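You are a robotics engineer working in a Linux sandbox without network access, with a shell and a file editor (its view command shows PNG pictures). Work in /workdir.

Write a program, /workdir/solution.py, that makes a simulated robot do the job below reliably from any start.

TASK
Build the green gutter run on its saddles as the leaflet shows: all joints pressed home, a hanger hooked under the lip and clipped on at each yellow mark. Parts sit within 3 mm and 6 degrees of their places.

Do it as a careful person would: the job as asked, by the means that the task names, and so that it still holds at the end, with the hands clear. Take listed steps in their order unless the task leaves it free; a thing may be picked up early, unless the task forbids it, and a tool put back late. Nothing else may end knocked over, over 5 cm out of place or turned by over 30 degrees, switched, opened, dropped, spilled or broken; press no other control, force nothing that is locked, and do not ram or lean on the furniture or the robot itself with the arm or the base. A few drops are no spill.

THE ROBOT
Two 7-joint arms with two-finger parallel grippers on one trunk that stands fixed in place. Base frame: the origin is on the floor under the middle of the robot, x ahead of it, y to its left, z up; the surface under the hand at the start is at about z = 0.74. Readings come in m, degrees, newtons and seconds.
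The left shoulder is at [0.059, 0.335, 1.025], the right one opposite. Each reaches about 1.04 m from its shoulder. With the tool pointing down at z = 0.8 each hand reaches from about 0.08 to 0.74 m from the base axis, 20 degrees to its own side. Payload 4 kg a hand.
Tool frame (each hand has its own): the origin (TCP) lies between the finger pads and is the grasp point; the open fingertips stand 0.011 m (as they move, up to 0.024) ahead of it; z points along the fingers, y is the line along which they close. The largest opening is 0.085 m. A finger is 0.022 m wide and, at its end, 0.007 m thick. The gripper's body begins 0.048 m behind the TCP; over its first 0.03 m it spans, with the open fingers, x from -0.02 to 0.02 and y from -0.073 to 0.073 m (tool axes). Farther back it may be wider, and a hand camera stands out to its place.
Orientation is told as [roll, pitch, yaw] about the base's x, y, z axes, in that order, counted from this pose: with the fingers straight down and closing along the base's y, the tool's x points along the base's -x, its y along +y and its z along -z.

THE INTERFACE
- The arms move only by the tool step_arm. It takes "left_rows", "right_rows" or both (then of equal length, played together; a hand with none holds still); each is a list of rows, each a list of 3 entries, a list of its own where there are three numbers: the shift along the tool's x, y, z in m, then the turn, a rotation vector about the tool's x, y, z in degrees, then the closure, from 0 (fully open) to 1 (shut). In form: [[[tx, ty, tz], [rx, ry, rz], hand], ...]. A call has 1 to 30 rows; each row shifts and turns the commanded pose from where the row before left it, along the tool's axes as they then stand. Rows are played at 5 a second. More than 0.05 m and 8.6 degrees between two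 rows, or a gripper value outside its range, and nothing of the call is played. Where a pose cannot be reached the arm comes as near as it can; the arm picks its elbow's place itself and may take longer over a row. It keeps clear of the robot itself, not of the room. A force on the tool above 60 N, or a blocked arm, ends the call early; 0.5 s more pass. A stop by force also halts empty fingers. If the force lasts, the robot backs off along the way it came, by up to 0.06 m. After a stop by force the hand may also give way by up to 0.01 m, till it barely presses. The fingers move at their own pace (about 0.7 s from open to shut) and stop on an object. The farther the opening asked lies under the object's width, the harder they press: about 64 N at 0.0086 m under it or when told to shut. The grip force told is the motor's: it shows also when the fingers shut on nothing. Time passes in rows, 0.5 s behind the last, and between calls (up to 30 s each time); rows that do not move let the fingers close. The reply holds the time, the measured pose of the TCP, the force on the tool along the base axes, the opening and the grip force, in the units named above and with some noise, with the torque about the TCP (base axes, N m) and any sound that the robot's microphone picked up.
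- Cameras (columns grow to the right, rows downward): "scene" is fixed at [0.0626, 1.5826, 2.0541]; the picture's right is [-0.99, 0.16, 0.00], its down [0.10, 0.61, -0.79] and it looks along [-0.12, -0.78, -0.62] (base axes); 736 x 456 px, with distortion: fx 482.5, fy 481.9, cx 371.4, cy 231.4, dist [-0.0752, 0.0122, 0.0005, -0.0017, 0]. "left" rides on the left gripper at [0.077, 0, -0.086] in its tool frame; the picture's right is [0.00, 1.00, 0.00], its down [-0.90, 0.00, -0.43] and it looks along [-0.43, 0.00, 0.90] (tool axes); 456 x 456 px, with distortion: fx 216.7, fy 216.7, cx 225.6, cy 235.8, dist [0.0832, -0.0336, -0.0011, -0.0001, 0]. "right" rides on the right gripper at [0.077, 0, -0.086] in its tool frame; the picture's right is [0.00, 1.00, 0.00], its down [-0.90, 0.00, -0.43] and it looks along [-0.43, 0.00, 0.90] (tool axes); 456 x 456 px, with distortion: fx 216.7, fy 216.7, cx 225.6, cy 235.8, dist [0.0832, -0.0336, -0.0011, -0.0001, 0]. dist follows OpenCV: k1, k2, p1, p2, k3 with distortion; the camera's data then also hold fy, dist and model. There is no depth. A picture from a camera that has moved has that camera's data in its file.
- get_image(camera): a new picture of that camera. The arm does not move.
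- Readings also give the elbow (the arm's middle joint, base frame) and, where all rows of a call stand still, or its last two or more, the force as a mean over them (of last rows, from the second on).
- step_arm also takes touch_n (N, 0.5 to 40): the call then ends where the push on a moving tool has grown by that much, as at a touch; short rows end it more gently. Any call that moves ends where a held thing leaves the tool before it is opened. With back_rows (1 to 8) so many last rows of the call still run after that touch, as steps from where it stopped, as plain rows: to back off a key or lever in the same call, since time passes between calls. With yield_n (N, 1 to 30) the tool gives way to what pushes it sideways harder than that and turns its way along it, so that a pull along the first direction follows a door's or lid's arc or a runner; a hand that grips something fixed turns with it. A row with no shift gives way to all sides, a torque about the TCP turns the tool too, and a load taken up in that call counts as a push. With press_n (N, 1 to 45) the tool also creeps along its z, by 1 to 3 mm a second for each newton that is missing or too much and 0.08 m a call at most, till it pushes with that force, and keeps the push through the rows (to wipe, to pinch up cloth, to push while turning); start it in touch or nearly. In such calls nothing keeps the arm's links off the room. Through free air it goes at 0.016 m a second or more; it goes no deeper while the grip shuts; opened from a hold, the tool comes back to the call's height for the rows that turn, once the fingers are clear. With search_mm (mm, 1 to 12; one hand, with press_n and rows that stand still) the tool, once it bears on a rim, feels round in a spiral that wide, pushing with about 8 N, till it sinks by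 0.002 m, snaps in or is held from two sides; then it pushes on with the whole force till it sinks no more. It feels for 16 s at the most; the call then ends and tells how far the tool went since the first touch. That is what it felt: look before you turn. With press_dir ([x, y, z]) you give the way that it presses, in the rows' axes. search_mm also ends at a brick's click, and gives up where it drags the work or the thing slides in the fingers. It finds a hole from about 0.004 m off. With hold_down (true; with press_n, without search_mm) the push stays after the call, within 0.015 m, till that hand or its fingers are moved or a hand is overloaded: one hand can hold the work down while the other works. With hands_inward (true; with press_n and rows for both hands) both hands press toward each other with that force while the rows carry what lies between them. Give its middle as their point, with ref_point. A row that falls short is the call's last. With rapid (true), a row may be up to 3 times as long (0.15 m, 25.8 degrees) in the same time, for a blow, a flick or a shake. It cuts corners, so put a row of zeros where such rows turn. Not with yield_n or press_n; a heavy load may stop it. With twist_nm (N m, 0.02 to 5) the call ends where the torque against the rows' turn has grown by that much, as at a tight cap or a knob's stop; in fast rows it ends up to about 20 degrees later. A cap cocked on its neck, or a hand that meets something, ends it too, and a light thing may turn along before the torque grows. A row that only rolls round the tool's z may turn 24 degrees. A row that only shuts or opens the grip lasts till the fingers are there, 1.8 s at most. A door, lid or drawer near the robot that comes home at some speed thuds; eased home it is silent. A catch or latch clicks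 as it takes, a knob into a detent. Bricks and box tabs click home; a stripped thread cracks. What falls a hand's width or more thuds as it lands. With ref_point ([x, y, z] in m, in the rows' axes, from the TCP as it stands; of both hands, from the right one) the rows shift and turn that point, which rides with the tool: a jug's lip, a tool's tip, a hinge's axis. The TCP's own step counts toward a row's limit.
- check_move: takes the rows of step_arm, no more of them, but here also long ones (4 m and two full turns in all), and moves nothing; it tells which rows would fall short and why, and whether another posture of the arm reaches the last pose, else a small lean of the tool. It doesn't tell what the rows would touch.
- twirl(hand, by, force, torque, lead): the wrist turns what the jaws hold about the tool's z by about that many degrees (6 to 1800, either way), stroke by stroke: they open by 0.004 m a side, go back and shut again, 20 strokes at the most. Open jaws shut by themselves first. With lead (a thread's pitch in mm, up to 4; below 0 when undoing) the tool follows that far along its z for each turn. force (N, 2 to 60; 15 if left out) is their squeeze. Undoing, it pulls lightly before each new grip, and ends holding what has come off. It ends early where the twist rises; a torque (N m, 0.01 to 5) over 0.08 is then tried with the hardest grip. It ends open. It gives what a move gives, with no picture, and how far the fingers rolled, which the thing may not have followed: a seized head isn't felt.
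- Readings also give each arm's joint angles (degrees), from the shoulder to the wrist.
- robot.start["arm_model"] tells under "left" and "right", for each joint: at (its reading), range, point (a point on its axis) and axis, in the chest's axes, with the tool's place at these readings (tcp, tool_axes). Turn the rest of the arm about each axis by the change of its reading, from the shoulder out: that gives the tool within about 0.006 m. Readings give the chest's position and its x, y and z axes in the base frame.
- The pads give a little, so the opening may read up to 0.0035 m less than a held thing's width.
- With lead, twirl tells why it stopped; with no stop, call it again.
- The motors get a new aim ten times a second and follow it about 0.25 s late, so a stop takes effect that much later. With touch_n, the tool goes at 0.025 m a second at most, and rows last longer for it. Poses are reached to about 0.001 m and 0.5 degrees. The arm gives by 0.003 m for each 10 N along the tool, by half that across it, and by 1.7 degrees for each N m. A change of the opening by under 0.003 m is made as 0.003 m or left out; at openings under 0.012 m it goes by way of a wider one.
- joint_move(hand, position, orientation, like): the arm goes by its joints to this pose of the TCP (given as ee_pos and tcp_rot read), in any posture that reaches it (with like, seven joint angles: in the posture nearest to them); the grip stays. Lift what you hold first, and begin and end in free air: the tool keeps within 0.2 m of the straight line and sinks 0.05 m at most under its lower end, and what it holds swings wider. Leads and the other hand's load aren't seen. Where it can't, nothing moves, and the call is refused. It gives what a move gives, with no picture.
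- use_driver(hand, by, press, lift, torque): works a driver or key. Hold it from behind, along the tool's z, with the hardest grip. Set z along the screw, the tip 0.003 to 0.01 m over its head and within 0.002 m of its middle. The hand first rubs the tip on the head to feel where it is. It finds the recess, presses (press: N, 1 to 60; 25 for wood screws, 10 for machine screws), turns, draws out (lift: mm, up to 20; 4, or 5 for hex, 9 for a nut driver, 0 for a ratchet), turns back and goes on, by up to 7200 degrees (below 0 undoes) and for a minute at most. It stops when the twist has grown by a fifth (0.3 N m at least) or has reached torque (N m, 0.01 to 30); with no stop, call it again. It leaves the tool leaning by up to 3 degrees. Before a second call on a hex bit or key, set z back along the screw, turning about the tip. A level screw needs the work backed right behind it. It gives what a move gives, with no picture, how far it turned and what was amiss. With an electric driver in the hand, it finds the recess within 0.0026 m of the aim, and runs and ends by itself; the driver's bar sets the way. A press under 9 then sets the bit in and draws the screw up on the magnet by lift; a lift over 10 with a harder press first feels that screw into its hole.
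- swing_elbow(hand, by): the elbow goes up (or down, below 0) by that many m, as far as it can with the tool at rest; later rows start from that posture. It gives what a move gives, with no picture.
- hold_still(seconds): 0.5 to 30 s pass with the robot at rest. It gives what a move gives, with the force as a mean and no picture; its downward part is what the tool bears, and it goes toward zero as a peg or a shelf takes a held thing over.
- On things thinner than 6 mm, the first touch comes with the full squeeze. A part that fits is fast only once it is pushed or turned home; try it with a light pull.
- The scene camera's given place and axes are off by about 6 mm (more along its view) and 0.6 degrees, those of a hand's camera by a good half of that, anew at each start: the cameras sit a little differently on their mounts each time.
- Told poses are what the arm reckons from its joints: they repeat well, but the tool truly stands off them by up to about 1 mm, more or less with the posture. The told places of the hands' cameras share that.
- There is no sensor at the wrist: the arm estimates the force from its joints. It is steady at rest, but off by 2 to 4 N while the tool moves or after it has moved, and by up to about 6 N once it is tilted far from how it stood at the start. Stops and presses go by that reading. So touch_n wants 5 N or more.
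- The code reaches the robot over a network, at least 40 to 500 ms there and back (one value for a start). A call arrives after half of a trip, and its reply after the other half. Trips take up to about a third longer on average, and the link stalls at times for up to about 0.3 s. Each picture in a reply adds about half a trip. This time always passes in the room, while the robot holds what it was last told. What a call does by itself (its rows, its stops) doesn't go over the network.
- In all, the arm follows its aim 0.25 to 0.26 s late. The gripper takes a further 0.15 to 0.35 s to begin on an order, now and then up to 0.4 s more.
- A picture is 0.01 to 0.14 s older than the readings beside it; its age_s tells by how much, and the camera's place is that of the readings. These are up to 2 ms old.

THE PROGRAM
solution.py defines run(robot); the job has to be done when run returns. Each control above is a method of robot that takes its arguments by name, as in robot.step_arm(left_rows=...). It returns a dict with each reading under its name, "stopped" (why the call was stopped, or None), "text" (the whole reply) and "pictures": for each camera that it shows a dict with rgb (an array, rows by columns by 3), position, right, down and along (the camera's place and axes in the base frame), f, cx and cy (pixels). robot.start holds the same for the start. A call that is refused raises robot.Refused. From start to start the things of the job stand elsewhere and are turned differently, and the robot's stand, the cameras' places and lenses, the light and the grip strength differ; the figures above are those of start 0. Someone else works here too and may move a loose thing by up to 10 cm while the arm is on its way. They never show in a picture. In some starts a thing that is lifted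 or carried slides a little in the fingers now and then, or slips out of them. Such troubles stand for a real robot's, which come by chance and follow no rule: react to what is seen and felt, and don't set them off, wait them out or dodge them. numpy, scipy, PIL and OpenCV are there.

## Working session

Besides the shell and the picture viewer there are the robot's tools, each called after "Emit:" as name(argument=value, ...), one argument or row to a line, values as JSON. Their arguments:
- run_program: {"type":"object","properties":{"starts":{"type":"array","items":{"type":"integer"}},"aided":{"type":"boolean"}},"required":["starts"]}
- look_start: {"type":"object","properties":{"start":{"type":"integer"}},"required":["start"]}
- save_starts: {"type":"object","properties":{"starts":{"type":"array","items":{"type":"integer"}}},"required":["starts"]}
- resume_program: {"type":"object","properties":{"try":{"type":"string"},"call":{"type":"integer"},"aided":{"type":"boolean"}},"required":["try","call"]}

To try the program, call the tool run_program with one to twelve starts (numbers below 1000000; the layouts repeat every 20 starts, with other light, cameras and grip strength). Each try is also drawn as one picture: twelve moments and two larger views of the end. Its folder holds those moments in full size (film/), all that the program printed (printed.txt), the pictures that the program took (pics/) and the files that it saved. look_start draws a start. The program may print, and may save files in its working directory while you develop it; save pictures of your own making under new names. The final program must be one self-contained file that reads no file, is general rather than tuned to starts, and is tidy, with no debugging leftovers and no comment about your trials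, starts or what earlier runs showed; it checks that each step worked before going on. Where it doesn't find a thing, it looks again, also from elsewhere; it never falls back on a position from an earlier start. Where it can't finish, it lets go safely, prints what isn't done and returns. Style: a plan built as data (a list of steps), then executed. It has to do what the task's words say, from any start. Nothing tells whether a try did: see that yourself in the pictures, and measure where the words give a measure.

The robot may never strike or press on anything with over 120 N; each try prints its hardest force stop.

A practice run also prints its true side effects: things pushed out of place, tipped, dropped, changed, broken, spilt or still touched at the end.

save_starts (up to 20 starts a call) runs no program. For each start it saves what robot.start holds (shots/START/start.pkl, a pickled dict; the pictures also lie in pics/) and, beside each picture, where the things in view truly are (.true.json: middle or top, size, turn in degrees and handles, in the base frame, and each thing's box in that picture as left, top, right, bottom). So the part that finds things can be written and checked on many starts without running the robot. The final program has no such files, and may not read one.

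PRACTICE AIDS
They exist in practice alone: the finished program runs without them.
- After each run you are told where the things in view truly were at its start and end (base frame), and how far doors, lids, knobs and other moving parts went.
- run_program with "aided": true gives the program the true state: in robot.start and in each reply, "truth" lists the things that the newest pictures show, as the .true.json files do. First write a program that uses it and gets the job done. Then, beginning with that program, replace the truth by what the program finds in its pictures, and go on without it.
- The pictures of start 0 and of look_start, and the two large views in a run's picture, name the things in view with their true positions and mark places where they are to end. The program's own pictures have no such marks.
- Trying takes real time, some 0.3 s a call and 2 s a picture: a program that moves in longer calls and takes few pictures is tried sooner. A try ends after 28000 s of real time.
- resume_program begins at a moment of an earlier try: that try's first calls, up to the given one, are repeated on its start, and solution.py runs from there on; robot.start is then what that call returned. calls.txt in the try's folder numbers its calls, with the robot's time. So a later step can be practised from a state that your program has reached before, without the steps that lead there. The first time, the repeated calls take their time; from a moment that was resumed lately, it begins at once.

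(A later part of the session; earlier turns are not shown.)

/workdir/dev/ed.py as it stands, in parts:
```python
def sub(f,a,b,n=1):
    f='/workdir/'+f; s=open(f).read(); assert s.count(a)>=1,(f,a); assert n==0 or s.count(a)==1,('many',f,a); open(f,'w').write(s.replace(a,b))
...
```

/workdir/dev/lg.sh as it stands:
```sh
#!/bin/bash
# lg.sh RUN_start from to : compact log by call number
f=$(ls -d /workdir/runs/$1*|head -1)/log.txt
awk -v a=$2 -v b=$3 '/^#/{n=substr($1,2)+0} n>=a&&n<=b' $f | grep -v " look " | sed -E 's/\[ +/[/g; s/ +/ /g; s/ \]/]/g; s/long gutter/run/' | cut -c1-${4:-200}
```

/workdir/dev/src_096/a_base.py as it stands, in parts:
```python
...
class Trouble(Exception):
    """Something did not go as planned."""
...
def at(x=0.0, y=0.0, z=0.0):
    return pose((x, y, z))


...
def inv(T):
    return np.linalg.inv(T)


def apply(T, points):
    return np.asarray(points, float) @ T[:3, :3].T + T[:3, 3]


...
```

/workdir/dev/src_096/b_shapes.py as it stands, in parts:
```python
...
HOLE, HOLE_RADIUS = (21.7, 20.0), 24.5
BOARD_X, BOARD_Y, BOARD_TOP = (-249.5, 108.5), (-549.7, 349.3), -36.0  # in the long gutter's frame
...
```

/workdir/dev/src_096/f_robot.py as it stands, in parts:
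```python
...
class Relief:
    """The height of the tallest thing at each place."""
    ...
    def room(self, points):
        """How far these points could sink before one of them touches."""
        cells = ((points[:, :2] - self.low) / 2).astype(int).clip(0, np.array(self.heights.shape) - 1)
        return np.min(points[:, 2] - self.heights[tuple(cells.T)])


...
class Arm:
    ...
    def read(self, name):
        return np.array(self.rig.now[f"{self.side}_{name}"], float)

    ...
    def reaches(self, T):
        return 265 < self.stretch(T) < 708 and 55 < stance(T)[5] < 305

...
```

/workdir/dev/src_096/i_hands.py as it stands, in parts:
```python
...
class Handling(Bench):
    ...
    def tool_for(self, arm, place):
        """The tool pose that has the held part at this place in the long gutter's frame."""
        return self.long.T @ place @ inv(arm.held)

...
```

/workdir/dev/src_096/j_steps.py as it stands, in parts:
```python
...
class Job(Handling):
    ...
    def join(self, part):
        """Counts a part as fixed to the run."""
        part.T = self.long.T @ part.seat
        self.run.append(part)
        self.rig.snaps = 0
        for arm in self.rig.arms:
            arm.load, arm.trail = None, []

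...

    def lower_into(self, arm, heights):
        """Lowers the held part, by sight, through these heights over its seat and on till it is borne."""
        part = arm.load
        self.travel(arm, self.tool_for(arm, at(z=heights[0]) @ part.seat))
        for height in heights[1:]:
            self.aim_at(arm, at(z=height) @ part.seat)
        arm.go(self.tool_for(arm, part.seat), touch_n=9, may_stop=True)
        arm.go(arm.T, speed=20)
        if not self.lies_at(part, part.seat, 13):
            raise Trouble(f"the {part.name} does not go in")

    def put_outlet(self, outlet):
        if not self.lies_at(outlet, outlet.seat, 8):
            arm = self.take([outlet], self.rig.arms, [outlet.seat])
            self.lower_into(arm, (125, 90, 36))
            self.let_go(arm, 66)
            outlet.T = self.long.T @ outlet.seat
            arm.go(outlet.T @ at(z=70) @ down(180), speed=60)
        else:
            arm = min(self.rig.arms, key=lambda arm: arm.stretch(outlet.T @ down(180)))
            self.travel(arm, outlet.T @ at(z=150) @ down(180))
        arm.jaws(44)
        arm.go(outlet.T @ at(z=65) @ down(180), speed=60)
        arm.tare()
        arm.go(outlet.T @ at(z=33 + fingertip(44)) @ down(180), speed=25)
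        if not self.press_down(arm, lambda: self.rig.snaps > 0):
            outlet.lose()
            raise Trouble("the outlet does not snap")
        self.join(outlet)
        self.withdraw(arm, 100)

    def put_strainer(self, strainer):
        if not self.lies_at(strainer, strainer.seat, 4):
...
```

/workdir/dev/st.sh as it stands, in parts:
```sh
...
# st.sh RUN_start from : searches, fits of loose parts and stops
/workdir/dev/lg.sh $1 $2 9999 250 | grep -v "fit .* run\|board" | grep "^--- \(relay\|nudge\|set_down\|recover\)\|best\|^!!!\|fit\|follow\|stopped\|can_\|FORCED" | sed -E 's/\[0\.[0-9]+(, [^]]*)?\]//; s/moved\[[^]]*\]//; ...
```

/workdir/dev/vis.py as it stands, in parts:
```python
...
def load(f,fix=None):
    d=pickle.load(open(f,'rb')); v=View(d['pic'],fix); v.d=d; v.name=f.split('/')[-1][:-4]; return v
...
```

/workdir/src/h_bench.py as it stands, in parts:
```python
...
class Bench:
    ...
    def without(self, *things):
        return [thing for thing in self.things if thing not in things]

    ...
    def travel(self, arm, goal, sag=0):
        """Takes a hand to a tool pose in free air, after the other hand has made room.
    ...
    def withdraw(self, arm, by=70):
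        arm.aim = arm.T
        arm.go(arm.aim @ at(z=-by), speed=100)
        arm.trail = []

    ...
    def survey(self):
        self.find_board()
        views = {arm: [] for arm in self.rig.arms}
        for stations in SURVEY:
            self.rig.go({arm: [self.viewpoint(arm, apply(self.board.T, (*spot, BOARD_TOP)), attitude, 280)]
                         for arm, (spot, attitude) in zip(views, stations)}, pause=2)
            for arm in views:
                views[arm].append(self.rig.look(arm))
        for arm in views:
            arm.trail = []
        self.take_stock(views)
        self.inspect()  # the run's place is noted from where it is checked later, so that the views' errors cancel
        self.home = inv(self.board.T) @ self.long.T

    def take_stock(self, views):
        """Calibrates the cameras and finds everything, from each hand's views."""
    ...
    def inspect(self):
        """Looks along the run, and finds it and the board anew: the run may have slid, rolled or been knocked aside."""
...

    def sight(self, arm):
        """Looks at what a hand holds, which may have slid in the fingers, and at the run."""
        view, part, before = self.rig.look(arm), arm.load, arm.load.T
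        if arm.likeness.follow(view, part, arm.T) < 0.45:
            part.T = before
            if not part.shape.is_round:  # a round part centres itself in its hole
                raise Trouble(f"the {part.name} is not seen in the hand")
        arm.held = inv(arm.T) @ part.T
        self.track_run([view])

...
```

View /workdir/pics/m.png

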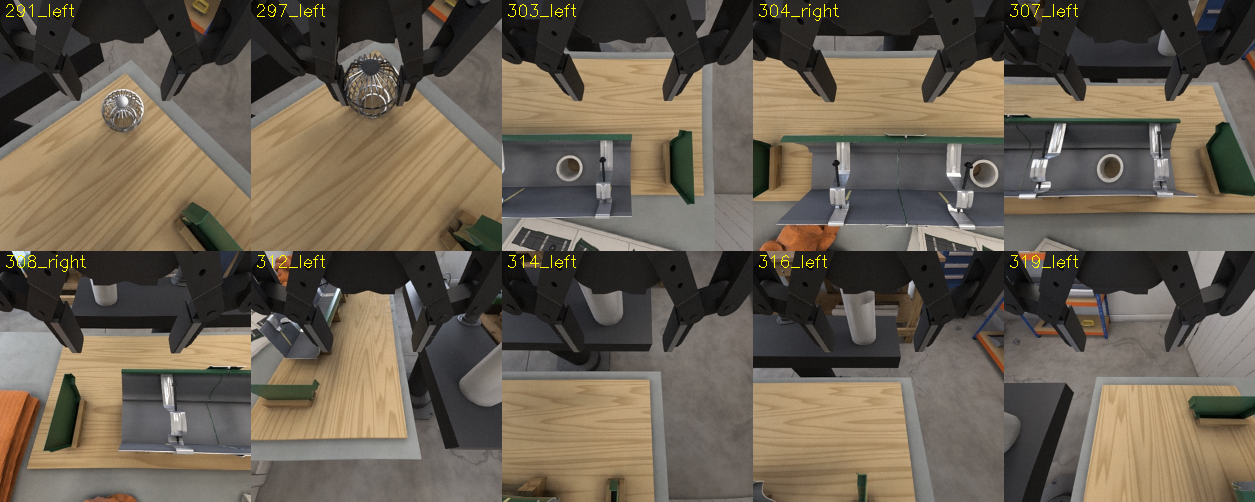

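```bash
cd /workdir && python3 - <<'EOF'
exec(open('/workdir/dev/ed.py').read())
J='src/j_steps.py'
sub(J,'''    def lower_into(self, arm, heights):
        """Lowers the held part, by sight, through these heights over its seat and on till it is borne."""
        part = arm.load
''','''    def carry_inward(self, arm):
        """Takes a round part low over the board to the gutter's front: lifted near an edge, it could fall off."""
        place = (inv(self.long.T) @ arm.load.T)[:3, 3]
        if place[2] < BOARD_TOP + 20 and np.linalg.norm(place[:2] - (-105, HOLE[1])) > 70:
            relief = Relief(self.without(arm.load), 6)
            for x in (-105, -120, -140):
                goal = self.tool_for(arm, at(x, HOLE[1], BOARD_TOP + 8))
                if arm.reaches(goal) and relief.room(apply(goal, arm.bulk)) > 6:
                    return self.travel(arm, goal)

    def lower_into(self, arm, heights):
        """Lowers the held part, by sight, through these heights over its seat and on till it is borne."""
        part = arm.load
        self.carry_inward(arm)
''')
sub(J,'''        self.join(outlet)
        self.withdraw(arm, 100)
''','''        self.join(outlet)
        self.withdraw(arm, 100)
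        self.check_run()  # a fingertip that slides off the flange takes the run along
''')
sub('src/h_bench.py','''    def sight(self, arm):
''','''    def check_run(self):
        self.inspect()
        if self.off_saddles:
            raise Trouble("the run has been pushed off its saddles")

    def sight(self, arm):
''')
sub('src/i_hands.py','''                self.inspect()
                if self.off_saddles:
                    raise Trouble("the run has been pushed off its saddles")
''','''                self.check_run()
''')
EOF
./build.sh; python3 tab2.py 2>/dev/null | head -24 | cut -c1-170
```

```text
 0 G[0.52 0.1 ]  O(-219,80) L(2,268) R(2,-465) J(-163,-256) H(-188,-74,-89) H(-163,-160,-90) H(-163,-10,-90) S(-163,-430) W(-179,286) [0.32, 0.128, 0.09]
 1 G[0.57 0.2 ]  O(-154,112) L(2,268) R(2,-465) J(-163,-256) H(-197,3,-107) H(-182,-169,-112) H(-163,-85,-90) S(-163,-430) W(-160,190) [0.32, 0.128, 0.09]
 2 G[0.67 0.05]  O(-90,102) L(2,268) R(2,-465) J(-163,-256) H(-163,-160,-90) H(-163,-85,-90) H(-163,-10,-90) S(-163,-430) W(-188,288) [0.32, 0.128, 0.09]
 3 G[0.62 0.05]  O(-114,78) L(2,268) R(2,-465) J(-163,-256) H(-163,-160,-90) H(-163,-85,-90) H(-163,-10,-90) S(-163,-430) W(-22,349) [0.32, 0.128, 0.09]
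 4 G[0.621 0.1  ]  O(-140,73) L(1,267) R(1,-465) J(-164,-256) H(-164,-160,-90) H(-164,-85,-90) H(-164,-10,-90) S(-164,-430) W(7,338) [0.32, 0.128, 0.09]
 5 G[0.621 0.15 ]  O(-160,155) L(1,267) R(1,-465) J(-164,-256) H(-164,-160,-90) H(-164,-85,-90) H(-146,-26,-95) S(-164,-430) W(-141,307) [0.32, 0.128, 0.09]
 6 G[0.57 0.1 ]  O(-104,81) L(2,268) R(2,-465) J(-163,-256) H(-163,-160,-90) H(-163,-85,-90) H(-147,-10,-131) S(-163,-430) W(-236,94) [0.32, 0.128, 0.09]
 7 G[0.52 0.25]  O(-166,64) L(2,268) R(2,-465) J(-163,-256) H(-163,-160,-90) H(-163,-85,-90) H(-163,-10,-90) S(-163,-430) W(-174,297) [0.32, 0.128, 0.09]
 8 G[0.62 0.05]  O(-206,67) L(2,268) R(2,-465) J(-163,-256) H(-163,-160,-90) H(-163,-85,-90) H(-163,-10,-90) S(-163,-430) W(-213,171) [0.32, 0.128, 0.09]
 9 G[0.621 0.2  ]  O(-110,54) L(1,267) R(1,-465) J(-164,-256) H(-164,-160,-90) H(-164,-85,-90) H(-164,-10,-90) S(-164,-430) W(2,321) [0.32, 0.128, 0.09]
10 G[0.52 0.1 ]  O(-180,126) L(2,268) R(2,-465) J(-163,-256) H(-183,-161,-112) H(-163,-85,-90) H(-163,-10,-90) S(-163,-430) W(-18,323) [0.32, 0.128, 0.09]
11 G[0.52 0.1 ]  O(-198,99) L(2,268) R(2,-465) J(-163,-256) H(-187,-87,-62) H(-163,-160,-90) H(-163,-10,-90) S(-163,-430) W(-236,210) [0.32, 0.128, 0.09]
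12 G[0.67 0.05]  O(-173,60) L(2,268) R(2,-465) J(-163,-256) H(-163,-160,-90) H(-163,-85,-90) H(-163,-10,-90) S(-163,-430) W(41,342) [0.32, 0.128, 0.09]
13 G[0.52 0.1 ]  O(-127,53) L(2,268) R(2,-465) J(-163,-256) H(-163,-160,-90) H(-163,-10,-90) H(-155,-69,-104) S(-163,-430) W(0,339) [0.32, 0.128, 0.09]
14 G[0.57 0.1 ]  O(-120,136) L(2,268) R(2,-465) J(-163,-256) H(-163,-160,-90) H(-163,-85,-90) H(-163,-10,-90) S(-163,-430) W(-234,230) [0.32, 0.128, 0.09]
15 G[0.571 0.2  ]  O(-201,103) L(1,267) R(1,-465) J(-164,-256) H(-186,-157,-57) H(-164,-85,-90) H(-164,-10,-90) S(-164,-430) W(-247,211) [0.32, 0.128, 0.09]
16 G[0.57 0.1 ]  O(-170,152) L(2,268) R(2,-465) J(-163,-256) H(-163,-160,-90) H(-163,-85,-90) H(-163,-10,-90) S(-163,-430) W(-246,47) [0.32, 0.128, 0.09]
17 G[0.571 0.1  ]  O(-121,71) L(1,267) R(1,-465) J(-164,-256) H(-183,-148,-90) H(-164,-85,-90) H(-164,-10,-90) S(-164,-430) W(-4,326) [0.32, 0.128, 0.09]
18 G[0.621 0.2  ]  O(-148,97) L(1,267) R(1,-465) J(-164,-256) H(-189,-185,-81) H(-168,-75,-100) H(-164,-10,-90) S(-164,-430) W(-161,190) [0.32, 0.128, 0.09]
19 G[0.62 0.05]  O(-101,105) L(2,268) R(2,-465) J(-163,-256) H(-183,-171,-121) H(-170,-66,-108) H(-163,-10,-90) S(-163,-430) W(-190,270) [0.32, 0.128, 0.09]
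```

Emit:
run_program(
  starts=[406,409,410,412,415,416],
  aided=true,
)

```text
start 406: the program ran to its end; ended at 817 s after 403 calls; force stops 0; side effects: none; picture: runs/098_start406/film.png
truly, at the start (base frame, m): long green gutter middle [0.571, 0.1, 0.833], turned -90.0 degrees; hidden hanger middle [0.423, 0.09, 0.773], turned -132.0 degrees; hidden hanger middle [0.407, 0.015, 0.773], turned -90.0 degrees; hidden hanger middle [0.407, -0.06, 0.773], turned -90.0 degrees; wire leaf strainer middle [0.334, 0.194, 0.789], turned 83.0 degrees; green slip joiner middle [0.407, -0.156, 0.799], turned 0.0 degrees; short green gutter middle [0.407, -0.33, 0.797], turned 0.0 degrees; green left-hand end cap middle [0.572, 0.367, 0.8], turned -180.0 degrees; green right-hand end cap middle [0.572, -0.365, 0.8], turned 0.0 degrees; drop outlet middle [0.466, 0.181, 0.768], turned 89.0 degrees; clip middle [0.471, 0.048, 0.774], turned to -6.0 degrees (shut -6.0, open 25.0); gutter kit board middle [0.5, 0.0, 0.768], turned -90.0 degrees
truly, at the end (base frame, m): long green gutter middle [0.57, 0.1, 0.833], turned -90.0 degrees; hidden hanger middle [0.573, 0.214, 0.871], turned -90.0 degrees; hidden hanger middle [0.573, 0.026, 0.871], turned -90.0 degrees; hidden hanger middle [0.573, -0.165, 0.87], turned -90.0 degrees; wire leaf strainer middle [0.592, 0.12, 0.81], turned 79.0 degrees; green slip joiner middle [0.57, -0.061, 0.831], turned 0.0 degrees; short green gutter middle [0.57, -0.157, 0.833], turned 0.0 degrees; green left-hand end cap middle [0.57, 0.256, 0.831], turned 180.0 degrees; green right-hand end cap middle [0.57, -0.247, 0.831], turned 0.0 degrees; drop outlet middle [0.592, 0.12, 0.777], turned 92.0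 degrees; clip middle [0.637, 0.214, 0.872], turned to -3.9 degrees (shut -6.0, open 25.0); clip middle [0.637, -0.165, 0.871], turned to -1.5 degrees (shut -6.0, open 25.0); clip middle [0.637, 0.025, 0.872], turned to -3.9 degrees (shut -6.0, open 25.0); gutter kit board middle [0.5, 0.0, 0.768], turned -90.0 degrees; gutter leaflet middle [0.834, 0.168, 0.873], turned -80.0 degrees; orange crew t-shirt middle [0.833, -0.303, 0.784], its own corners (two of the hem, then the upper outer ends) [[0.927, -0.295, 0.743], [0.823, -0.322, 0.742], [0.914, -0.174, 0.752], [0.902, -0.362, 0.741]], the middle of its top edge [0.723, -0.271, 0.744], 12% lying open
truly, parts that move: clip turns from -6 (shut) to 25 (open) degrees: -6 at the start, -6 to 1.2 on the way, -1.5 at the end; clip turns from -6 (shut) to 25 (open) degrees: -6 at the start, -6 to -6 on the way, -6 at the end; clip turns from -6 (shut) to 25 (open) degrees: -6 at the start, -6 to -6 on the way, -6 at the end; clip turns from -6 (shut) to 25 (open) degrees: -6 at the start, -6 to -6 on the way, -6 at the end; clip turns from -6 (shut) to 25 (open) degrees: -6 at the start, -6 to -6 on the way, -6 at the end; clip turns from -6 (shut) to 25 (open) degrees: -6 at the start, -6 to -6 on the way, -6 at the end; clip turns from -6 (shut) to 25 (open) degrees: -6 at the start, -6 to -6 on the way, -6 at the end; clip turns from -6 (shut) to 25 (open) degrees: -6 at the start, -6 to -6 on the way, -6 at the end
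hook and clip on hanger 2: the hanger has slipped out of the hand
the gutter run is built

start 409: the program ran to its end; ended at 913 s after 398 calls; force stops 0; side effects: none; picture: runs/098_start409/film.png
truly, at the start (base frame, m): long green gutter middle [0.621, 0.2, 0.833], turned -90.0 degrees; hidden hanger middle [0.457, 0.19, 0.773], turned -90.0 degrees; hidden hanger middle [0.457, 0.115, 0.773], turned -90.0 degrees; hidden hanger middle [0.457, 0.04, 0.773], turned -90.0 degrees; wire leaf strainer middle [0.623, 0.521, 0.789], turned -8.0 degrees; green slip joiner middle [0.457, -0.056, 0.799], turned 0.0 degrees; short green gutter middle [0.457, -0.23, 0.797], turned 0.0 degrees; green left-hand end cap middle [0.622, 0.467, 0.8], turned -180.0 degrees; green right-hand end cap middle [0.622, -0.265, 0.8], turned 0.0 degrees; drop outlet middle [0.511, 0.254, 0.768], turned 170.0 degrees; gutter kit board middle [0.55, 0.1, 0.768], turned -90.0 degrees
truly, at the end (base frame, m): long green gutter middle [0.621, 0.2, 0.833], turned -90.0 degrees; hidden hanger middle [0.623, 0.315, 0.871], turned -90.0 degrees; hidden hanger middle [0.623, 0.126, 0.871], turned -90.0 degrees; hidden hanger middle [0.623, -0.065, 0.87], turned -90.0 degrees; wire leaf strainer middle [0.642, 0.22, 0.81], turned -89.0 degrees; green slip joiner middle [0.621, 0.039, 0.831], turned 0.0 degrees; short green gutter middle [0.621, -0.057, 0.833], turned 0.0 degrees; green left-hand end cap middle [0.62, 0.355, 0.831], turned -180.0 degrees; green right-hand end cap middle [0.621, -0.148, 0.831], turned 0.0 degrees; drop outlet middle [0.642, 0.22, 0.777], turned 167.0 degrees; clip middle [0.687, 0.315, 0.872], turned to -3.9 degrees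 (shut -6.0, open 25.0); clip middle [0.687, -0.065, 0.871], turned to -1.6 degrees (shut -6.0, open 25.0); clip middle [0.687, 0.126, 0.872], turned to -3.9 degrees (shut -6.0, open 25.0); gutter kit board middle [0.55, 0.1, 0.768], turned -90.0 degrees; gutter leaflet middle [0.89, 0.303, 0.873], turned -81.0 degrees; orange crew t-shirt middle [0.883, -0.203, 0.784], its own corners (two of the hem, then the upper outer ends) [[0.977, -0.195, 0.743], [0.873, -0.222, 0.742], [0.964, -0.074, 0.752], [0.952, -0.262, 0.741]], the middle of its top edge [0.773, -0.171, 0.744], 12% lying open
truly, parts that move: clip turns from -6 (shut) to 25 (open) degrees: -6 at the start, -6 to -6 on the way, -6 at the end; clip turns from -6 (shut) to 25 (open) degrees: -6 at the start, -6 to -6 on the way, -6 at the end; clip turns from -6 (shut) to 25 (open) degrees: -6 at the start, -6 to -6 on the way, -6 at the end; clip turns from -6 (shut) to 25 (open) degrees: -6 at the start, -6 to 1.7 on the way, -1.6 at the end; clip turns from -6 (shut) to 25 (open) degrees: -6 at the start, -6 to -6 on the way, -6 at the end; clip turns from -6 (shut) to 25 (open) degrees: -6 at the start, -6 to -6 on the way, -6 at the end; clip turns from -6 (shut) to 25 (open) degrees: -1.2 at the start, -1.2 to -1.2 on the way, -1.2 at the end; clip turns from -6 (shut) to 25 (open) degrees: -6 at the start, -6 to -6 on the way, -6 at the end
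the gutter run is built

start 410: the program ran to its end; ended at 872 s after 459 calls; force stops 0; side effects: none; picture: runs/098_start410/film.png
truly, at the start (base frame, m): long green gutter middle [0.52, 0.1, 0.833], turned -90.0 degrees; hidden hanger middle [0.357, 0.09, 0.773], turned -90.0 degrees; hidden hanger middle [0.357, 0.015, 0.773], turned -90.0 degrees; hidden hanger middle [0.337, -0.061, 0.773], turned -112.0 degrees; wire leaf strainer middle [0.502, 0.423, 0.789], turned -177.0 degrees; green slip joiner middle [0.357, -0.156, 0.799], turned 0.0 degrees; short green gutter middle [0.357, -0.33, 0.797], turned 0.0 degrees; green left-hand end cap middle [0.522, 0.368, 0.8], turned -180.0 degrees; green right-hand end cap middle [0.522, -0.365, 0.8], turned 0.0 degrees; drop outlet middle [0.34, 0.226, 0.768], turned 134.0 degrees; gutter kit board middle [0.45, 0.0, 0.768], turned -90.0 degrees
truly, at the end (base frame, m): long green gutter middle [0.52, 0.099, 0.833], turned -90.0 degrees; hidden hanger middle [0.523, 0.214, 0.871], turned -90.0 degrees; hidden hanger middle [0.523, 0.024, 0.871], turned -90.0 degrees; hidden hanger middle [0.523, -0.165, 0.87], turned -90.0 degrees; wire leaf strainer middle [0.542, 0.12, 0.81], turned -127.0 degrees; green slip joiner middle [0.52, -0.062, 0.831], turned 0.0 degrees; short green gutter middle [0.52, -0.158, 0.833], turned 0.0 degrees; green left-hand end cap middle [0.52, 0.255, 0.831], turned -180.0 degrees; green right-hand end cap middle [0.52, -0.249, 0.831], turned 0.0 degrees; drop outlet middle [0.542, 0.119, 0.777], turned 127.0 degrees; clip middle [0.587, 0.214, 0.872], turned to -3.9 degrees (shut -6.0, open 25.0); clip middle [0.587, -0.165, 0.871], turned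 to -1.5 degrees (shut -6.0, open 25.0); clip middle [0.587, 0.024, 0.872], turned to -3.9 degrees (shut -6.0, open 25.0); gutter kit board middle [0.45, 0.0, 0.768], turned -90.0 degrees; orange crew t-shirt middle [0.783, -0.302, 0.784], its own corners (two of the hem, then the upper outer ends) [[0.877, -0.294, 0.743], [0.773, -0.321, 0.742], [0.864, -0.173, 0.752], [0.852, -0.362, 0.741]], the middle of its top edge [0.673, -0.27, 0.744], 12% lying open; gutter leaflet middle [0.858, 0.218, 0.873], turned -109.0 degrees
truly, parts that move: clip turns from -6 (shut) to 25 (open) degrees: -6 at the start, -6 to -1.2 on the way, -1.5 at the end; clip turns from -6 (shut) to 25 (open) degrees: -6 at the start, -6 to -6 on the way, -6 at the end; clip turns from -6 (shut) to 25 (open) degrees: -6 at the start, -6 to -6 on the way, -6 at the end; clip turns from -6 (shut) to 25 (open) degrees: -6 at the start, -6 to -6 on the way, -6 at the end; clip turns from -6 (shut) to 25 (open) degrees: -6 at the start, -6 to -6 on the way, -6 at the end; clip turns from -6 (shut) to 25 (open) degrees: -6 at the start, -6 to -6 on the way, -6 at the end; clip turns from -6 (shut) to 25 (open) degrees: -1.2 at the start, -1.2 to -1.2 on the way, -1.2 at the end; clip turns from -6 (shut) to 25 (open) degrees: -6 at the start, -6 to -6 on the way, -6 at the end
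press the joiner onto the long gutter: a joint has come apart
the gutter run is built

start 412: the program ran to its end; ended at 653 s after 371 calls; force stops 0; side effects: none; picture: runs/098_start412/film.png
truly, at the start (base frame, m): long green gutter middle [0.67, 0.05, 0.833], turned -90.0 degrees; hidden hanger middle [0.507, 0.04, 0.773], turned -90.0 degrees; hidden hanger middle [0.507, -0.035, 0.773], turned -90.0 degrees; hidden hanger middle [0.507, -0.11, 0.773], turned -90.0 degrees; wire leaf strainer middle [0.711, 0.392, 0.789], turned -5.0 degrees; green slip joiner middle [0.507, -0.206, 0.799], turned 0.0 degrees; short green gutter middle [0.507, -0.38, 0.797], turned 0.0 degrees; green left-hand end cap middle [0.672, 0.318, 0.8], turned -180.0 degrees; green right-hand end cap middle [0.672, -0.415, 0.8], turned 0.0 degrees; drop outlet middle [0.497, 0.11, 0.768], turned 126.0 degrees; gutter kit board middle [0.6, -0.05, 0.768], turned -90.0 degrees
truly, at the end (base frame, m): long green gutter middle [0.671, 0.05, 0.833], turned -90.0 degrees; hidden hanger middle [0.673, 0.165, 0.871], turned -90.0 degrees; hidden hanger middle [0.674, -0.024, 0.871], turned -90.0 degrees; hidden hanger middle [0.674, -0.214, 0.87], turned -90.0 degrees; wire leaf strainer middle [0.692, 0.069, 0.81], turned 24.0 degrees; green slip joiner middle [0.671, -0.111, 0.831], turned 0.0 degrees; short green gutter middle [0.672, -0.207, 0.833], turned 0.0 degrees; green left-hand end cap middle [0.671, 0.206, 0.831], turned -180.0 degrees; green right-hand end cap middle [0.672, -0.298, 0.831], turned 0.0 degrees; drop outlet middle [0.692, 0.07, 0.777], turned 123.0 degrees; clip middle [0.737, 0.165, 0.872], turned to -3.9 degrees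 (shut -6.0, open 25.0); clip middle [0.738, -0.214, 0.871], turned to -1.5 degrees (shut -6.0, open 25.0); clip middle [0.737, -0.024, 0.872], turned to -3.9 degrees (shut -6.0, open 25.0); gutter kit board middle [0.6, -0.05, 0.768], turned -90.0 degrees; gutter leaflet middle [0.939, 0.117, 0.873], turned -95.0 degrees; orange crew t-shirt middle [0.933, -0.352, 0.784], its own corners (two of the hem, then the upper outer ends) [[1.027, -0.344, 0.743], [0.923, -0.371, 0.742], [1.014, -0.223, 0.752], [1.002, -0.412, 0.741]], the middle of its top edge [0.823, -0.32, 0.744], 12% lying open
truly, parts that move: clip turns from -6 (shut) to 25 (open) degrees: -6 at the start, -6 to -6 on the way, -6 at the end; clip turns from -6 (shut) to 25 (open) degrees: -6 at the start, -6 to -6 on the way, -6 at the end; clip turns from -6 (shut) to 25 (open) degrees: -6 at the start, -6 to -6 on the way, -6 at the end; clip turns from -6 (shut) to 25 (open) degrees: -6 at the start, -6 to 0.9 on the way, -1.5 at the end; clip turns from -6 (shut) to 25 (open) degrees: -6 at the start, -6 to -6 on the way, -6 at the end; clip turns from -6 (shut) to 25 (open) degrees: -6 at the start, -6 to -6 on the way, -6 at the end; clip turns from -6 (shut) to 25 (open) degrees: -6 at the start, -6 to -6 on the way, -6 at the end; clip turns from -6 (shut) to 25 (open) degrees: -6 at the start, -6 to -6 on the way, -6 at the end
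the gutter run is built

start 415: the program ran to its end; ended at 1766 s after 702 calls; force stops 0; side effects: run strainer on the floor; picture: runs/098_start415/film.png
truly, at the start (base frame, m): long green gutter middle [0.571, 0.2, 0.833], turned -90.0 degrees; hidden hanger middle [0.407, 0.19, 0.773], turned -90.0 degrees; hidden hanger middle [0.407, 0.115, 0.773], turned -90.0 degrees; hidden hanger middle [0.385, 0.043, 0.773], turned -57.0 degrees; wire leaf strainer middle [0.324, 0.411, 0.789], turned -16.0 degrees; green slip joiner middle [0.407, -0.056, 0.799], turned 0.0 degrees; short green gutter middle [0.407, -0.23, 0.797], turned 0.0 degrees; green left-hand end cap middle [0.572, 0.467, 0.8], turned -180.0 degrees; green right-hand end cap middle [0.572, -0.265, 0.8], turned 0.0 degrees; drop outlet middle [0.37, 0.303, 0.768], turned 36.0 degrees; clip middle [0.438, 0.077, 0.774], turned to -6.0 degrees (shut -6.0, open 25.0); gutter kit board middle [0.5, 0.1, 0.768], turned -90.0 degrees
truly, at the end (base frame, m): long green gutter middle [0.572, 0.201, 0.833], turned -90.0 degrees; hidden hanger middle [0.575, 0.126, 0.871], turned -90.0 degrees; hidden hanger middle [0.576, -0.063, 0.87], turned -90.0 degrees; hidden hanger middle [0.574, 0.316, 0.87], turned -90.0 degrees; green slip joiner middle [0.573, 0.04, 0.831], turned 0.0 degrees; short green gutter middle [0.573, -0.056, 0.833], turned 0.0 degrees; green left-hand end cap middle [0.572, 0.467, 0.8], turned -180.0 degrees; green right-hand end cap middle [0.572, -0.266, 0.8], turned 0.0 degrees; drop outlet middle [0.594, 0.221, 0.777], turned 45.0 degrees; orange crew t-shirt middle [0.833, -0.203, 0.784], its own corners (two of the hem, then the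 upper outer ends) [[0.927, -0.195, 0.743], [0.823, -0.222, 0.742], [0.914, -0.074, 0.752], [0.902, -0.262, 0.741]], the middle of its top edge [0.723, -0.171, 0.744], 12% lying open; gutter kit board middle [0.5, 0.1, 0.768], turned -90.0 degrees; folded crew t-shirt middle [0.699, -0.514, 0.769], turned -89.0 degrees; folded crew t-shirt middle [0.716, -0.509, 0.749], turned -91.0 degrees
truly, parts that move: clip turns from -6 (shut) to 25 (open) degrees: -6 at the start, -6 to 2.6 on the way, -1.5 at the end; clip turns from -6 (shut) to 25 (open) degrees: -6 at the start, -6 to -6 on the way, -6 at the end; clip turns from -6 (shut) to 25 (open) degrees: -6 at the start, -6 to -6 on the way, -6 at the end; clip turns from -6 (shut) to 25 (open) degrees: -6 at the start, -6 to -6 on the way, -6 at the end; clip turns from -6 (shut) to 25 (open) degrees: -6 at the start, -6 to -6 on the way, -6 at the end; clip turns from -6 (shut) to 25 (open) degrees: -6 at the start, -6 to -6 on the way, -6 at the end; clip turns from -6 (shut) to 25 (open) degrees: -6 at the start, -6 to -6 on the way, -6 at the end; clip turns from -6 (shut) to 25 (open) degrees: -6 at the start, -6 to -6 on the way, -6 at the end
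set the strainer into the outlet: the strainer has slipped out of the hand
solution.py:781: UserWarning: Gimbal lock detected. Setting third angle to zero since it is not possible to uniquely determine all angles.
  return best_fit(things, starts, self.views, self.known, slack, reaches=(*reaches, 9, 5, 3, 2), doubt=6)
set the strainer into the outlet: the right hand does not reach its place
set the strainer into the outlet: a move was stopped: stopped in row 10 (right hand): the arm was blocked (hand on the other arm); the commanded pose is now the measured one
set the strainer into the outlet: the right hand does not reach its place
set the strainer into the outlet: the strainer is not in sight
not done: set the strainer into the outlet; press on the left cap; press on the right cap; set the run in its place on the saddles

start 416: the program ran to its end; ended at 767 s after 379 calls; force stops 0; side effects: none; picture: runs/098_start416/film.png
truly, at the start (base frame, m): long green gutter middle [0.57, 0.1, 0.833], turned -90.0 degrees; hidden hanger middle [0.407, 0.09, 0.773], turned -90.0 degrees; hidden hanger middle [0.407, 0.015, 0.773], turned -90.0 degrees; hidden hanger middle [0.407, -0.06, 0.773], turned -90.0 degrees; wire leaf strainer middle [0.324, 0.147, 0.789], turned 84.0 degrees; green slip joiner middle [0.407, -0.156, 0.799], turned 0.0 degrees; short green gutter middle [0.407, -0.33, 0.797], turned 0.0 degrees; green left-hand end cap middle [0.572, 0.368, 0.8], turned -180.0 degrees; green right-hand end cap middle [0.572, -0.365, 0.8], turned 0.0 degrees; drop outlet middle [0.4, 0.252, 0.768], turned -109.0 degrees; gutter kit board middle [0.5, 0.0, 0.768], turned -90.0 degrees
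truly, at the end (base frame, m): long green gutter middle [0.571, 0.1, 0.833], turned -90.0 degrees; hidden hanger middle [0.573, 0.214, 0.871], turned -90.0 degrees; hidden hanger middle [0.574, 0.024, 0.871], turned -90.0 degrees; hidden hanger middle [0.574, -0.167, 0.87], turned -90.0 degrees; wire leaf strainer middle [0.593, 0.121, 0.81], turned 95.0 degrees; green slip joiner middle [0.571, -0.062, 0.831], turned 0.0 degrees; short green gutter middle [0.571, -0.158, 0.833], turned 0.0 degrees; green left-hand end cap middle [0.57, 0.255, 0.831], turned -180.0 degrees; green right-hand end cap middle [0.571, -0.248, 0.831], turned 0.0 degrees; drop outlet middle [0.592, 0.12, 0.777], turned -106.0 degrees; clip middle [0.637, 0.214, 0.872], turned to -3.9 degrees (shut -6.0, open 25.0); clip middle [0.638, -0.167, 0.871], turned to -1.5 degrees (shut -6.0, open 25.0); clip middle [0.637, 0.024, 0.872], turned to -3.9 degrees (shut -6.0, open 25.0); gutter kit board middle [0.5, 0.0, 0.768], turned -90.0 degrees; orange crew t-shirt middle [0.833, -0.302, 0.784], its own corners (two of the hem, then the upper outer ends) [[0.927, -0.294, 0.743], [0.823, -0.321, 0.742], [0.914, -0.173, 0.752], [0.902, -0.362, 0.741]], the middle of its top edge [0.723, -0.27, 0.744], 12% lying open; gutter leaflet middle [0.927, 0.15, 0.873], turned -86.0 degrees
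truly, parts that move: clip turns from -6 (shut) to 25 (open) degrees: -6 at the start, -6 to -6 on the way, -6 at the end; clip turns from -6 (shut) to 25 (open) degrees: -6 at the start, -6 to -6 on the way, -6 at the end; clip turns from -6 (shut) to 25 (open) degrees: -6 at the start, -6 to -6 on the way, -6 at the end; clip turns from -6 (shut) to 25 (open) degrees: -6 at the start, -6 to 2.2 on the way, -1.5 at the end; clip turns from -6 (shut) to 25 (open) degrees: -6 at the start, -6 to -6 on the way, -6 at the end; clip turns from -6 (shut) to 25 (open) degrees: -6 at the start, -6 to -6 on the way, -6 at the end; clip turns from -6 (shut) to 25 (open) degrees: -1.2 at the start, -1.3 to -1.2 on the way, -1.3 at the end; clip turns from -6 (shut) to 25 (open) degrees: -6 at the start, -6 to -6 on the way, -6 at the end
the gutter run is built
```

```bash
cd /workdir; n=$(grep "=== set the strainer" runs/098_start415/log.txt | head -1 | sed -E 's/.*state ([0-9]+).*/\1/'); dev/lg.sh 098_start415 $n $((n+45)) 200 | grep -v "fit .* run\|board" | sed -E 's/ real [0-9]+//' | head -60; grep -n -B12 "hand on the other" runs/098_start415/log.txt | grep -v look | cut -c1-200 | head -30
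```

```text
=== set the strainer into the outlet (state 262)
--- put_strainer ['strainer']
--- take []
#263 [464] L[-32.9 60.6 200.8][-0.1 -0.3 180.] F[0 1 0] w85.1 d0.4 
#264 [467] L[-251.4 216.9 55.5][-8.2 -5.9 125.4] F[1 1 0] w85.1 d0.8 
 fit 0.64 n96 strainer [-246.2 210.5 1.5] [0.1 0.1 -54.4] moved[0.2 -0.6 -0.] err[-0.2 -0.5 0.5] y-16.0 t0
#266 [469] L[-251.2 216.9 55.6][-8.2 -5.9 125.4] F[1 1 0] w72.4 d0.2 
#267 [470] L[-250.3 217.1 53.4][-7.6 -5.9 125.9] F[0 0 0] w72.4 d0.9 
#268 [471] L[-249.8 216.3 52.4][-8.2 -5.9 125.4] F[0 2 0] w72.4 d0.9 
#269 [473] L[-246.2 210.2 11.5][-8.2 -5.9 125.4] F[-1 0 0] w72.4 d0.3 
#270 [475] L[-246.5 210.4 12.1][-8.3 -5.6 125.5] F[-1 0 0] w55.2 d0.5 
#272 [477] L[-223.1 179.8 19.8][-6.7 -6.4 134.3] F[-1 0 1] w55.7 d200.4 stopped in row 4 (left hand): the held thing left the tool; the commanded pose is now the 
!!! put_strainer Trouble the strainer has slipped out of the hand
--- recover []
#273 [479] L[-223.2 179.9 139.][-6.8 -6.6 134.3] F[0 0 -1] w53.2 d0.3 R[-33.9 -338.9 200.8][-0.1 -0.1 180.3] F[0 2 0] w0.0 d1.2 heard: thud
#274 [480] L[-223.2 179.9 138.9][-6.7 -6.6 134.3] F[0 0 -1] w85.1 d0.1 
#275 [482] R[-33.8 -338.9 200.9][-0.1 -0.1 180.2] F[0 2 0] w85.1 d0.1 
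--- centre_run [6]
--- inspect []
#276 [485] L[-113.9 149. 167.][0.2 -24.9 179.9] F[0 1 1] w85.1 d1.4 R[-114. -199.8 168.3][0.1 -24.9 180.2] F[1 0 0] w85.1 d0.6 
#279 [488] L[-32.2 59.3 199.3][-0.1 0.3 180.1] F[-1 2 0] w85.1 d1.7 R[-32.7 -339.6 201.6][0.1 0.1 180.2] F[1 0 0] w85.1 d0.9 
=== set the strainer into the outlet (state 281)
--- put_strainer ['strainer']
--- seek ['strainer']
#282 [494] L[-223.1 184.8 176.5][-9.9 0.2 270.] F[0 2 -1] w85.1 d0.6 
#284 [498] L[-310.4 179.3 173.8][-0.1 -15. 179.9] F[0 0 0] w85.1 d0.6 
#286 [500] L[-217.7 180. 177.][-0.2 10. 179.8] F[-1 1 -2] w85.1 d0.4 
#288 [504] L[-223.2 175. 177.1][10.4 0.1 90.3] F[1 1 -1] w85.1 d0.3 
 best 0.04 n384 [0.04, 0.02, 0.02, 0.02, 0.03, 0.02, 0.02, 0.02] strainer [-66.7 122.5 1.4] [0. -0. -10.4] err[1994.3 -87.5 761.4] y-108.0 t94
 best 0.18 n122 [0.02, 0.03, 0.03, 0.04, 0.04, 0.04, 0.04, 0.04, 0.04, 0.18, 0.05] strainer [-62.1 138.7 83.9] [8. -22.7 29.1] moved[4.6 16.1 82.5] err[1998.9 -71.3 843.9] y-108.0 t94
#290 [523] L[-68.8 255.5 177.2][-10.1 -0.1 270.1] F[-1 2 0] w85.1 d0.2 
#292 [528] L[-186.5 250.8 141.3][-0.3 -25. 180.] F[1 0 1] w85.1 d0.5 
#294 [530] L[-63.7 249.9 176.5][0.4 10.2 180.] F[0 1 -2] w85.1 d0.8 
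#296 [535] L[-69.2 244.6 177.3][9.9 0.1 89.8] F[0 1 -1] w85.1 d0.9 
 best 0.07 n133 [0.03, 0.03, 0.03, 0.04, 0.04, 0.04, 0.05, 0.07] strainer [-39.1 93.4 1.4] [0. 0. -81.] err[2021.9 -116.6 761.4] y-108.0 t94
 best 0.05 n266 [0.02, 0.05, 0.05, 0.04, 0.03, 0.03, 0.04, 0.04, 0.03, 0.04, 0.03] strainer [-18.3 118.5 -9.] [179. 90. 0.] moved[20.8 25. -10.4] err[2042.7 -91.5 751.] y-108.0 t94
#298 [554] L[-68.2 36.1 177.8][-10.2 -0.2 270.3] F[1 3 -1] w85.1 d0.9 
#300 [558] L[-187.1 31.1 141.1][-0. -25. 179.9] F[0 -1 2] w85.1 d0.7 
#302 [561] L[-63.2 29.7 177.6][0.2 9.9 180.] F[0 2 -2] w85.1 d1.0 
#304 [565] L[-68.5 25.3 176.7][10.2 -0.1 89.8] F[1 2 -2] w85.1 d0.4 
 best 0.02 n312 [0.02] strainer [23.1 19.3 1.4] [0. 0. -130.2] err[2084.1 -190.7 761.4] y-108.0 t94
 best 0.06 n249 [0.03, 0.06, 0.05, 0.02, 0.03, 0.03, 0.02, 0.03, 0.02, 0.03, 0.03] strainer [24.9 23.9 -9.] [90.7 90. 0.] moved[1.7 4.6 -10.5] err[2085.9 -186.1 751.] y-108.0 t94
#306 [580] R[-140.2 -549.9 250.1][-0. 0. 180.1] F[1 1 0] w85.1 d0.6 
#307 [586] L[-69. -194.2 177.7][-10.3 -0. 270.2] F[0 1 -1] w85.1 d0.7 
723-     fit 0.09 n131  strainer [ -46.4 -339.4    1.2] [85.5 44.9  5. ] moved[0. 0. 0.] err[2014.6 -549.4  761.2] y-108.0 t94
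724---- inspect [] real 1676
725-#504 [1173] L[-129.4 -249.2  164.5][ -4.3 -25.3 182.2] F[-4 23 -8] w84.7 d399.7 R[-120.5 -347.7  254.6][  3.  -15.5 178.6] F[  4 -25  10] w85.1 d171.6  right hand out of reach, approached as far a
728-#507 [1176] L[ -55.6 -359.8  202.6][  0.1  -0.6 178.2] F[-8 -5 -1] w85.1 d420.6 R[ -34.4 -474.3  268.9][  0.5   9.3 179.4] F[11  5  3] w85.1 d150.8  
731-     fit 0.89 n1006  board [ -69.  -100.3  -19.8] [ 0. -0. -0.] moved[ 0.2 -0.3 -0. ] 
732-     fit 0.83 n769  long gutter [ 2.  -0.8 44.4] [ 0.  -0.   0.3] moved[ 0.1  0.1 -0. ] err[-0.  -0.8 -0.6] y-90.0 t0
733---- seek ['strainer'] real 1685
734-#510 [1179] L[ -53.6 -357.2  234.1][  0.3  -0.2 178.4] F[-9  0 -4] w84.7 d712.5  left hand out of reach, approached as far as the arm can: row 2 (row 2
735:#511 [1182] R[   5.2 -461.9  270.2][ -0.3   6.4 232.7] F[ 3 -4  4] w85.1 d166.3 stopped in row 10 (right hand): the arm was blocked (hand on the other arm); the commanded 
736:!!! seek Trouble a move was stopped: stopped in row 10 (right hand): the arm was blocked (hand on the other arm); the commanded pose is now the measured one
737:!!! free_up Trouble a move was stopped: stopped in row 10 (right hand): the arm was blocked (hand on the other arm); the commanded pose is now the measured one
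738:!!! take Trouble a move was stopped: stopped in row 10 (right hand): the arm was blocked (hand on the other arm); the commanded pose is now the measured one
739:!!! put_strainer Trouble a move was stopped: stopped in row 10 (right hand): the arm was blocked (hand on the other arm); the commanded pose is now the measured one
```

View /workdir/runs/098_start415/film.png

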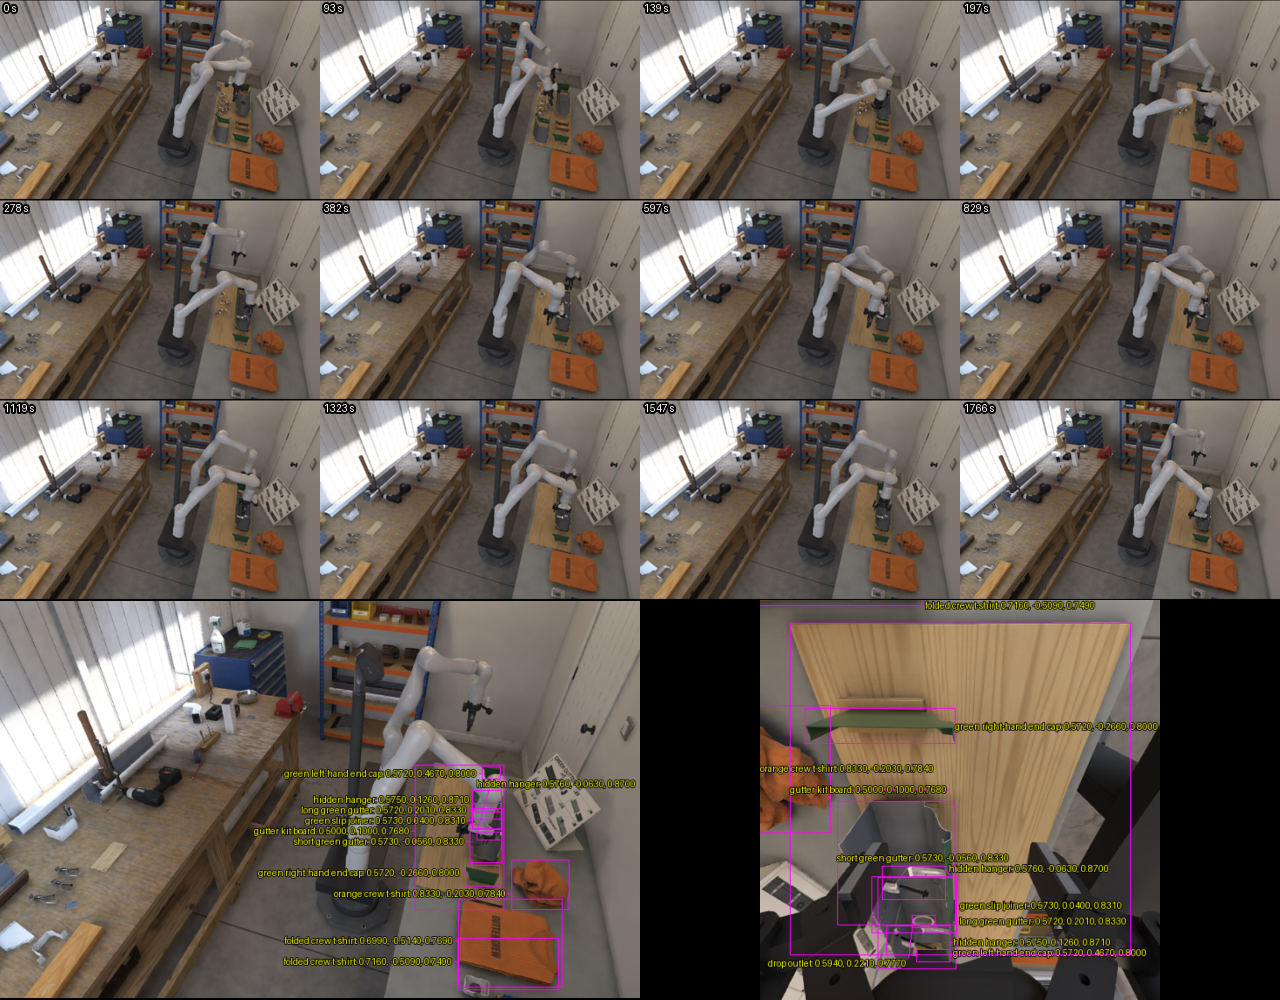

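```bash
cd /workdir && grep -H -B3 "left the t" runs/0[6-9]*/log.txt | grep "left the t" | sed -E 's/\[ +/[/g; s/ +/ /g; s#runs/##; s#/log.txt##; s/stopped in//; s/\(.*//' | cut -c1-130 | tail -42
```

```text
062_start10:#224 [379] L[22.3 25.8 27.8][-0.3 -0.2 180. ] F[0 0 2] w42.5 d3.4  row 4 
062_start13:#235 [413] L[23.2 20.7 26.4][-0.1 -0.6 180. ] F[-2 1 0] w45.5 d2.1  row 4 
062_start19:#249 [492] L[26.8 21. 27.8][-0.1 -0.2 179.9] F[0 -1 1] w45.1 d1.4  row 4 
062_start9:#236 [406] L[16.5 21. 27.4][0.2 -0.1 179.7] F[-2 -1 0] w44.5 d1.1  row 4 
076_start200:#422 [772] L[19.7 14.7 27.3][-0.1 -0.4 179.6] F[-2 2 1] w44.3 d0.4  row 3 
078_start302:#35 [107] R[-228.1 -270.2 174.5][0.1 -0.1 270.1] F[-1 2 -3] w0.0 d191.1  row 5 
078_start302:#275 [465] L[-187.6 287.8 134.7][-0.9 -9.9 173.5] F[-2 0 -1] w50.4 d340.5  row 5 
078_start304:#229 [392] L[23.4 20.4 28.5][0.3 -0.5 180. ] F[-2 1 0] w42.5 d3.3  row 4 
078_start307:#244 [419] L[24.2 21. 63.2][-0. -0.7 179.8] F[0 -1 1] w44.4 d64.4  row 2 
078_start308:#241 [424] L[26.1 20.4 27.3][-0.2 -0.3 180.1] F[0 -1 2] w44.8 d1.0  row 3 
078_start310:#229 [384] L[25.1 17.3 27.6][0.3 -0.7 179.7] F[1 0 2] w45.2 d0.6  row 4 
078_start312:#229 [431] L[13.4 23. 60.7][-0. -0.6 179.9] F[1 2 -2] w44.8 d67.2  row 3 
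082_start306:#238 [448] L[24.9 21.8 67.1][-0. 0. 180.2] F[-1 0 0] w44.3 d61.0  row 3 
083_start311:#235 [425] L[25.3 22.9 60.8][0.1 0.1 179.5] F[1 0 -2] w45.2 d66.8  row 3 
083_start313:#253 [454] L[23.6 20. 28.1][-0. -0.1 179.6] F[1 -1 1] w41.6 d1.9  row 3 
083_start314:#284 [507] L[24.4 20.7 27.3][-0. -0.1 179.9] F[0 0 4] w45.2 d1.3  row 3 
083_start316:#343 [697] L[22.6 22.2 67.6][-0. 0. 180.] F[-1 0 0] w44.9 d60.5  row 3 
083_start332:#243 [428] L[23.2 22.4 56.7][-0. -0.2 179.7] F[0 0 -2] w45.1 d71.0  row 2 
087_start318:#252 [435] L[24.5 24.1 27.7][0.1 0.2 179.5] F[0 1 2] w44.4 d1.0  row 2 
087_start319:#252 [437] L[23.8 18.7 62.2][0. 0.1 179.8] F[0 0 -1] w45.4 d65.4  row 2 
087_start320:#240 [391] L[24.2 22.9 28.1][-0. -0.2 179.9] F[2 1 2] w42.0 d1.3  row 3 
087_start333:#69 [172] R[-100.1 -429.4 139. ][-0.1 0.4 270. ] F[0 0 -1] w0.0 d193.9  row 5 
087_start333:#315 [616] L[21.6 17.6 27.7][0. 0. 179.9] F[0 0 0] w42.5 d0.2  row 2 
088_start322:#273 [560] L[23.1 22. 60.9][0.1 0. 180. ] F[0 3 -2] w45.2 d66.3  row 2 
088_start323:#75 [176] R[-98. -429.2 132.7][-0. 0.7 270.2] F[0 -1 -1] w0.0 d191.3  row 5 
088_start323:#129 [284] R[-12.6 -363.8 163.8][-0.2 0.1 269.9] F[0 0 0] w0.0 d129.0  row 10 
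088_start323:#375 [711] L[22.2 21.5 27.5][-0.1 -0.1 180.1] F[1 1 0] w44.7 d1.0  row 3 
088_start324:#253 [413] L[23.2 27. 27.9][0.1 0. 180.2] F[-1 -2 1] w41.3 d0.5  row 3 
088_start326:#248 [482] L[24. 22.4 57.1][-0. -0.3 179.8] F[-2 -2 0] w45.6 d70.7  row 2 
088_start333:#250 [451] L[24.1 21.3 27.6][0. 0. 179.7] F[0 0 3] w42.5 d0.7  row 2 
088_start333:#260 [471] L[25.4 21. 157.6][-0. -9.8 179.8] F[0 1 0] w52.7 d1.5  row 20 
093_start333:#321 [646] L[23.3 15.9 135.8][-0.5 0.1 269.6] F[-2 0 -1] w21.1 d54.9  row 3 
095_start344:#59 [167] L[-133.6 309.8 60.3][-2.1 -24. 201.7] F[0 -1 1] w50.4 d39.9  row 7 
097_start400:#166 [320] L[-181.6 -252.6 154.9][5.6 -14.1 201.7] F[-1 0 -1] w0.0 d263.2  row 6 
098_start406:#156 [353] L[-143.3 -13. 161.3][-9.9 -11.4 138.5] F[0 0 -3] w0.0 d169.0  row 7 
098_start406:#277 [565] L[23.2 23. 27.3][-0. 0. 180.1] F[0 -1 2] w44.8 d0.6  row 2 
098_start409:#274 [641] L[23.3 23.6 25.9][0.1 0.1 180. ] F[-2 -1 1] w44.7 d0.8  row 3 
098_start410:#338 [647] L[22.7 21.5 27.5][-0.1 0.1 179.8] F[-1 1 1] w45.2 d0.6  row 2 
098_start412:#250 [441] L[22. 20.8 27.4][-0.1 -0. 180.1] F[-1 -1 2] w45.5 d0.5  row 4 
098_start415:#255 [452] L[24.9 19.8 27.2][0. 0. 179.9] F[1 1 3] w45.1 d0.9  row 3 
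098_start415:#272 [477] L[-223.1 179.8 19.8][-6.7 -6.4 134.3] F[-1 0 1] w55.7 d200.4  row 4 
```

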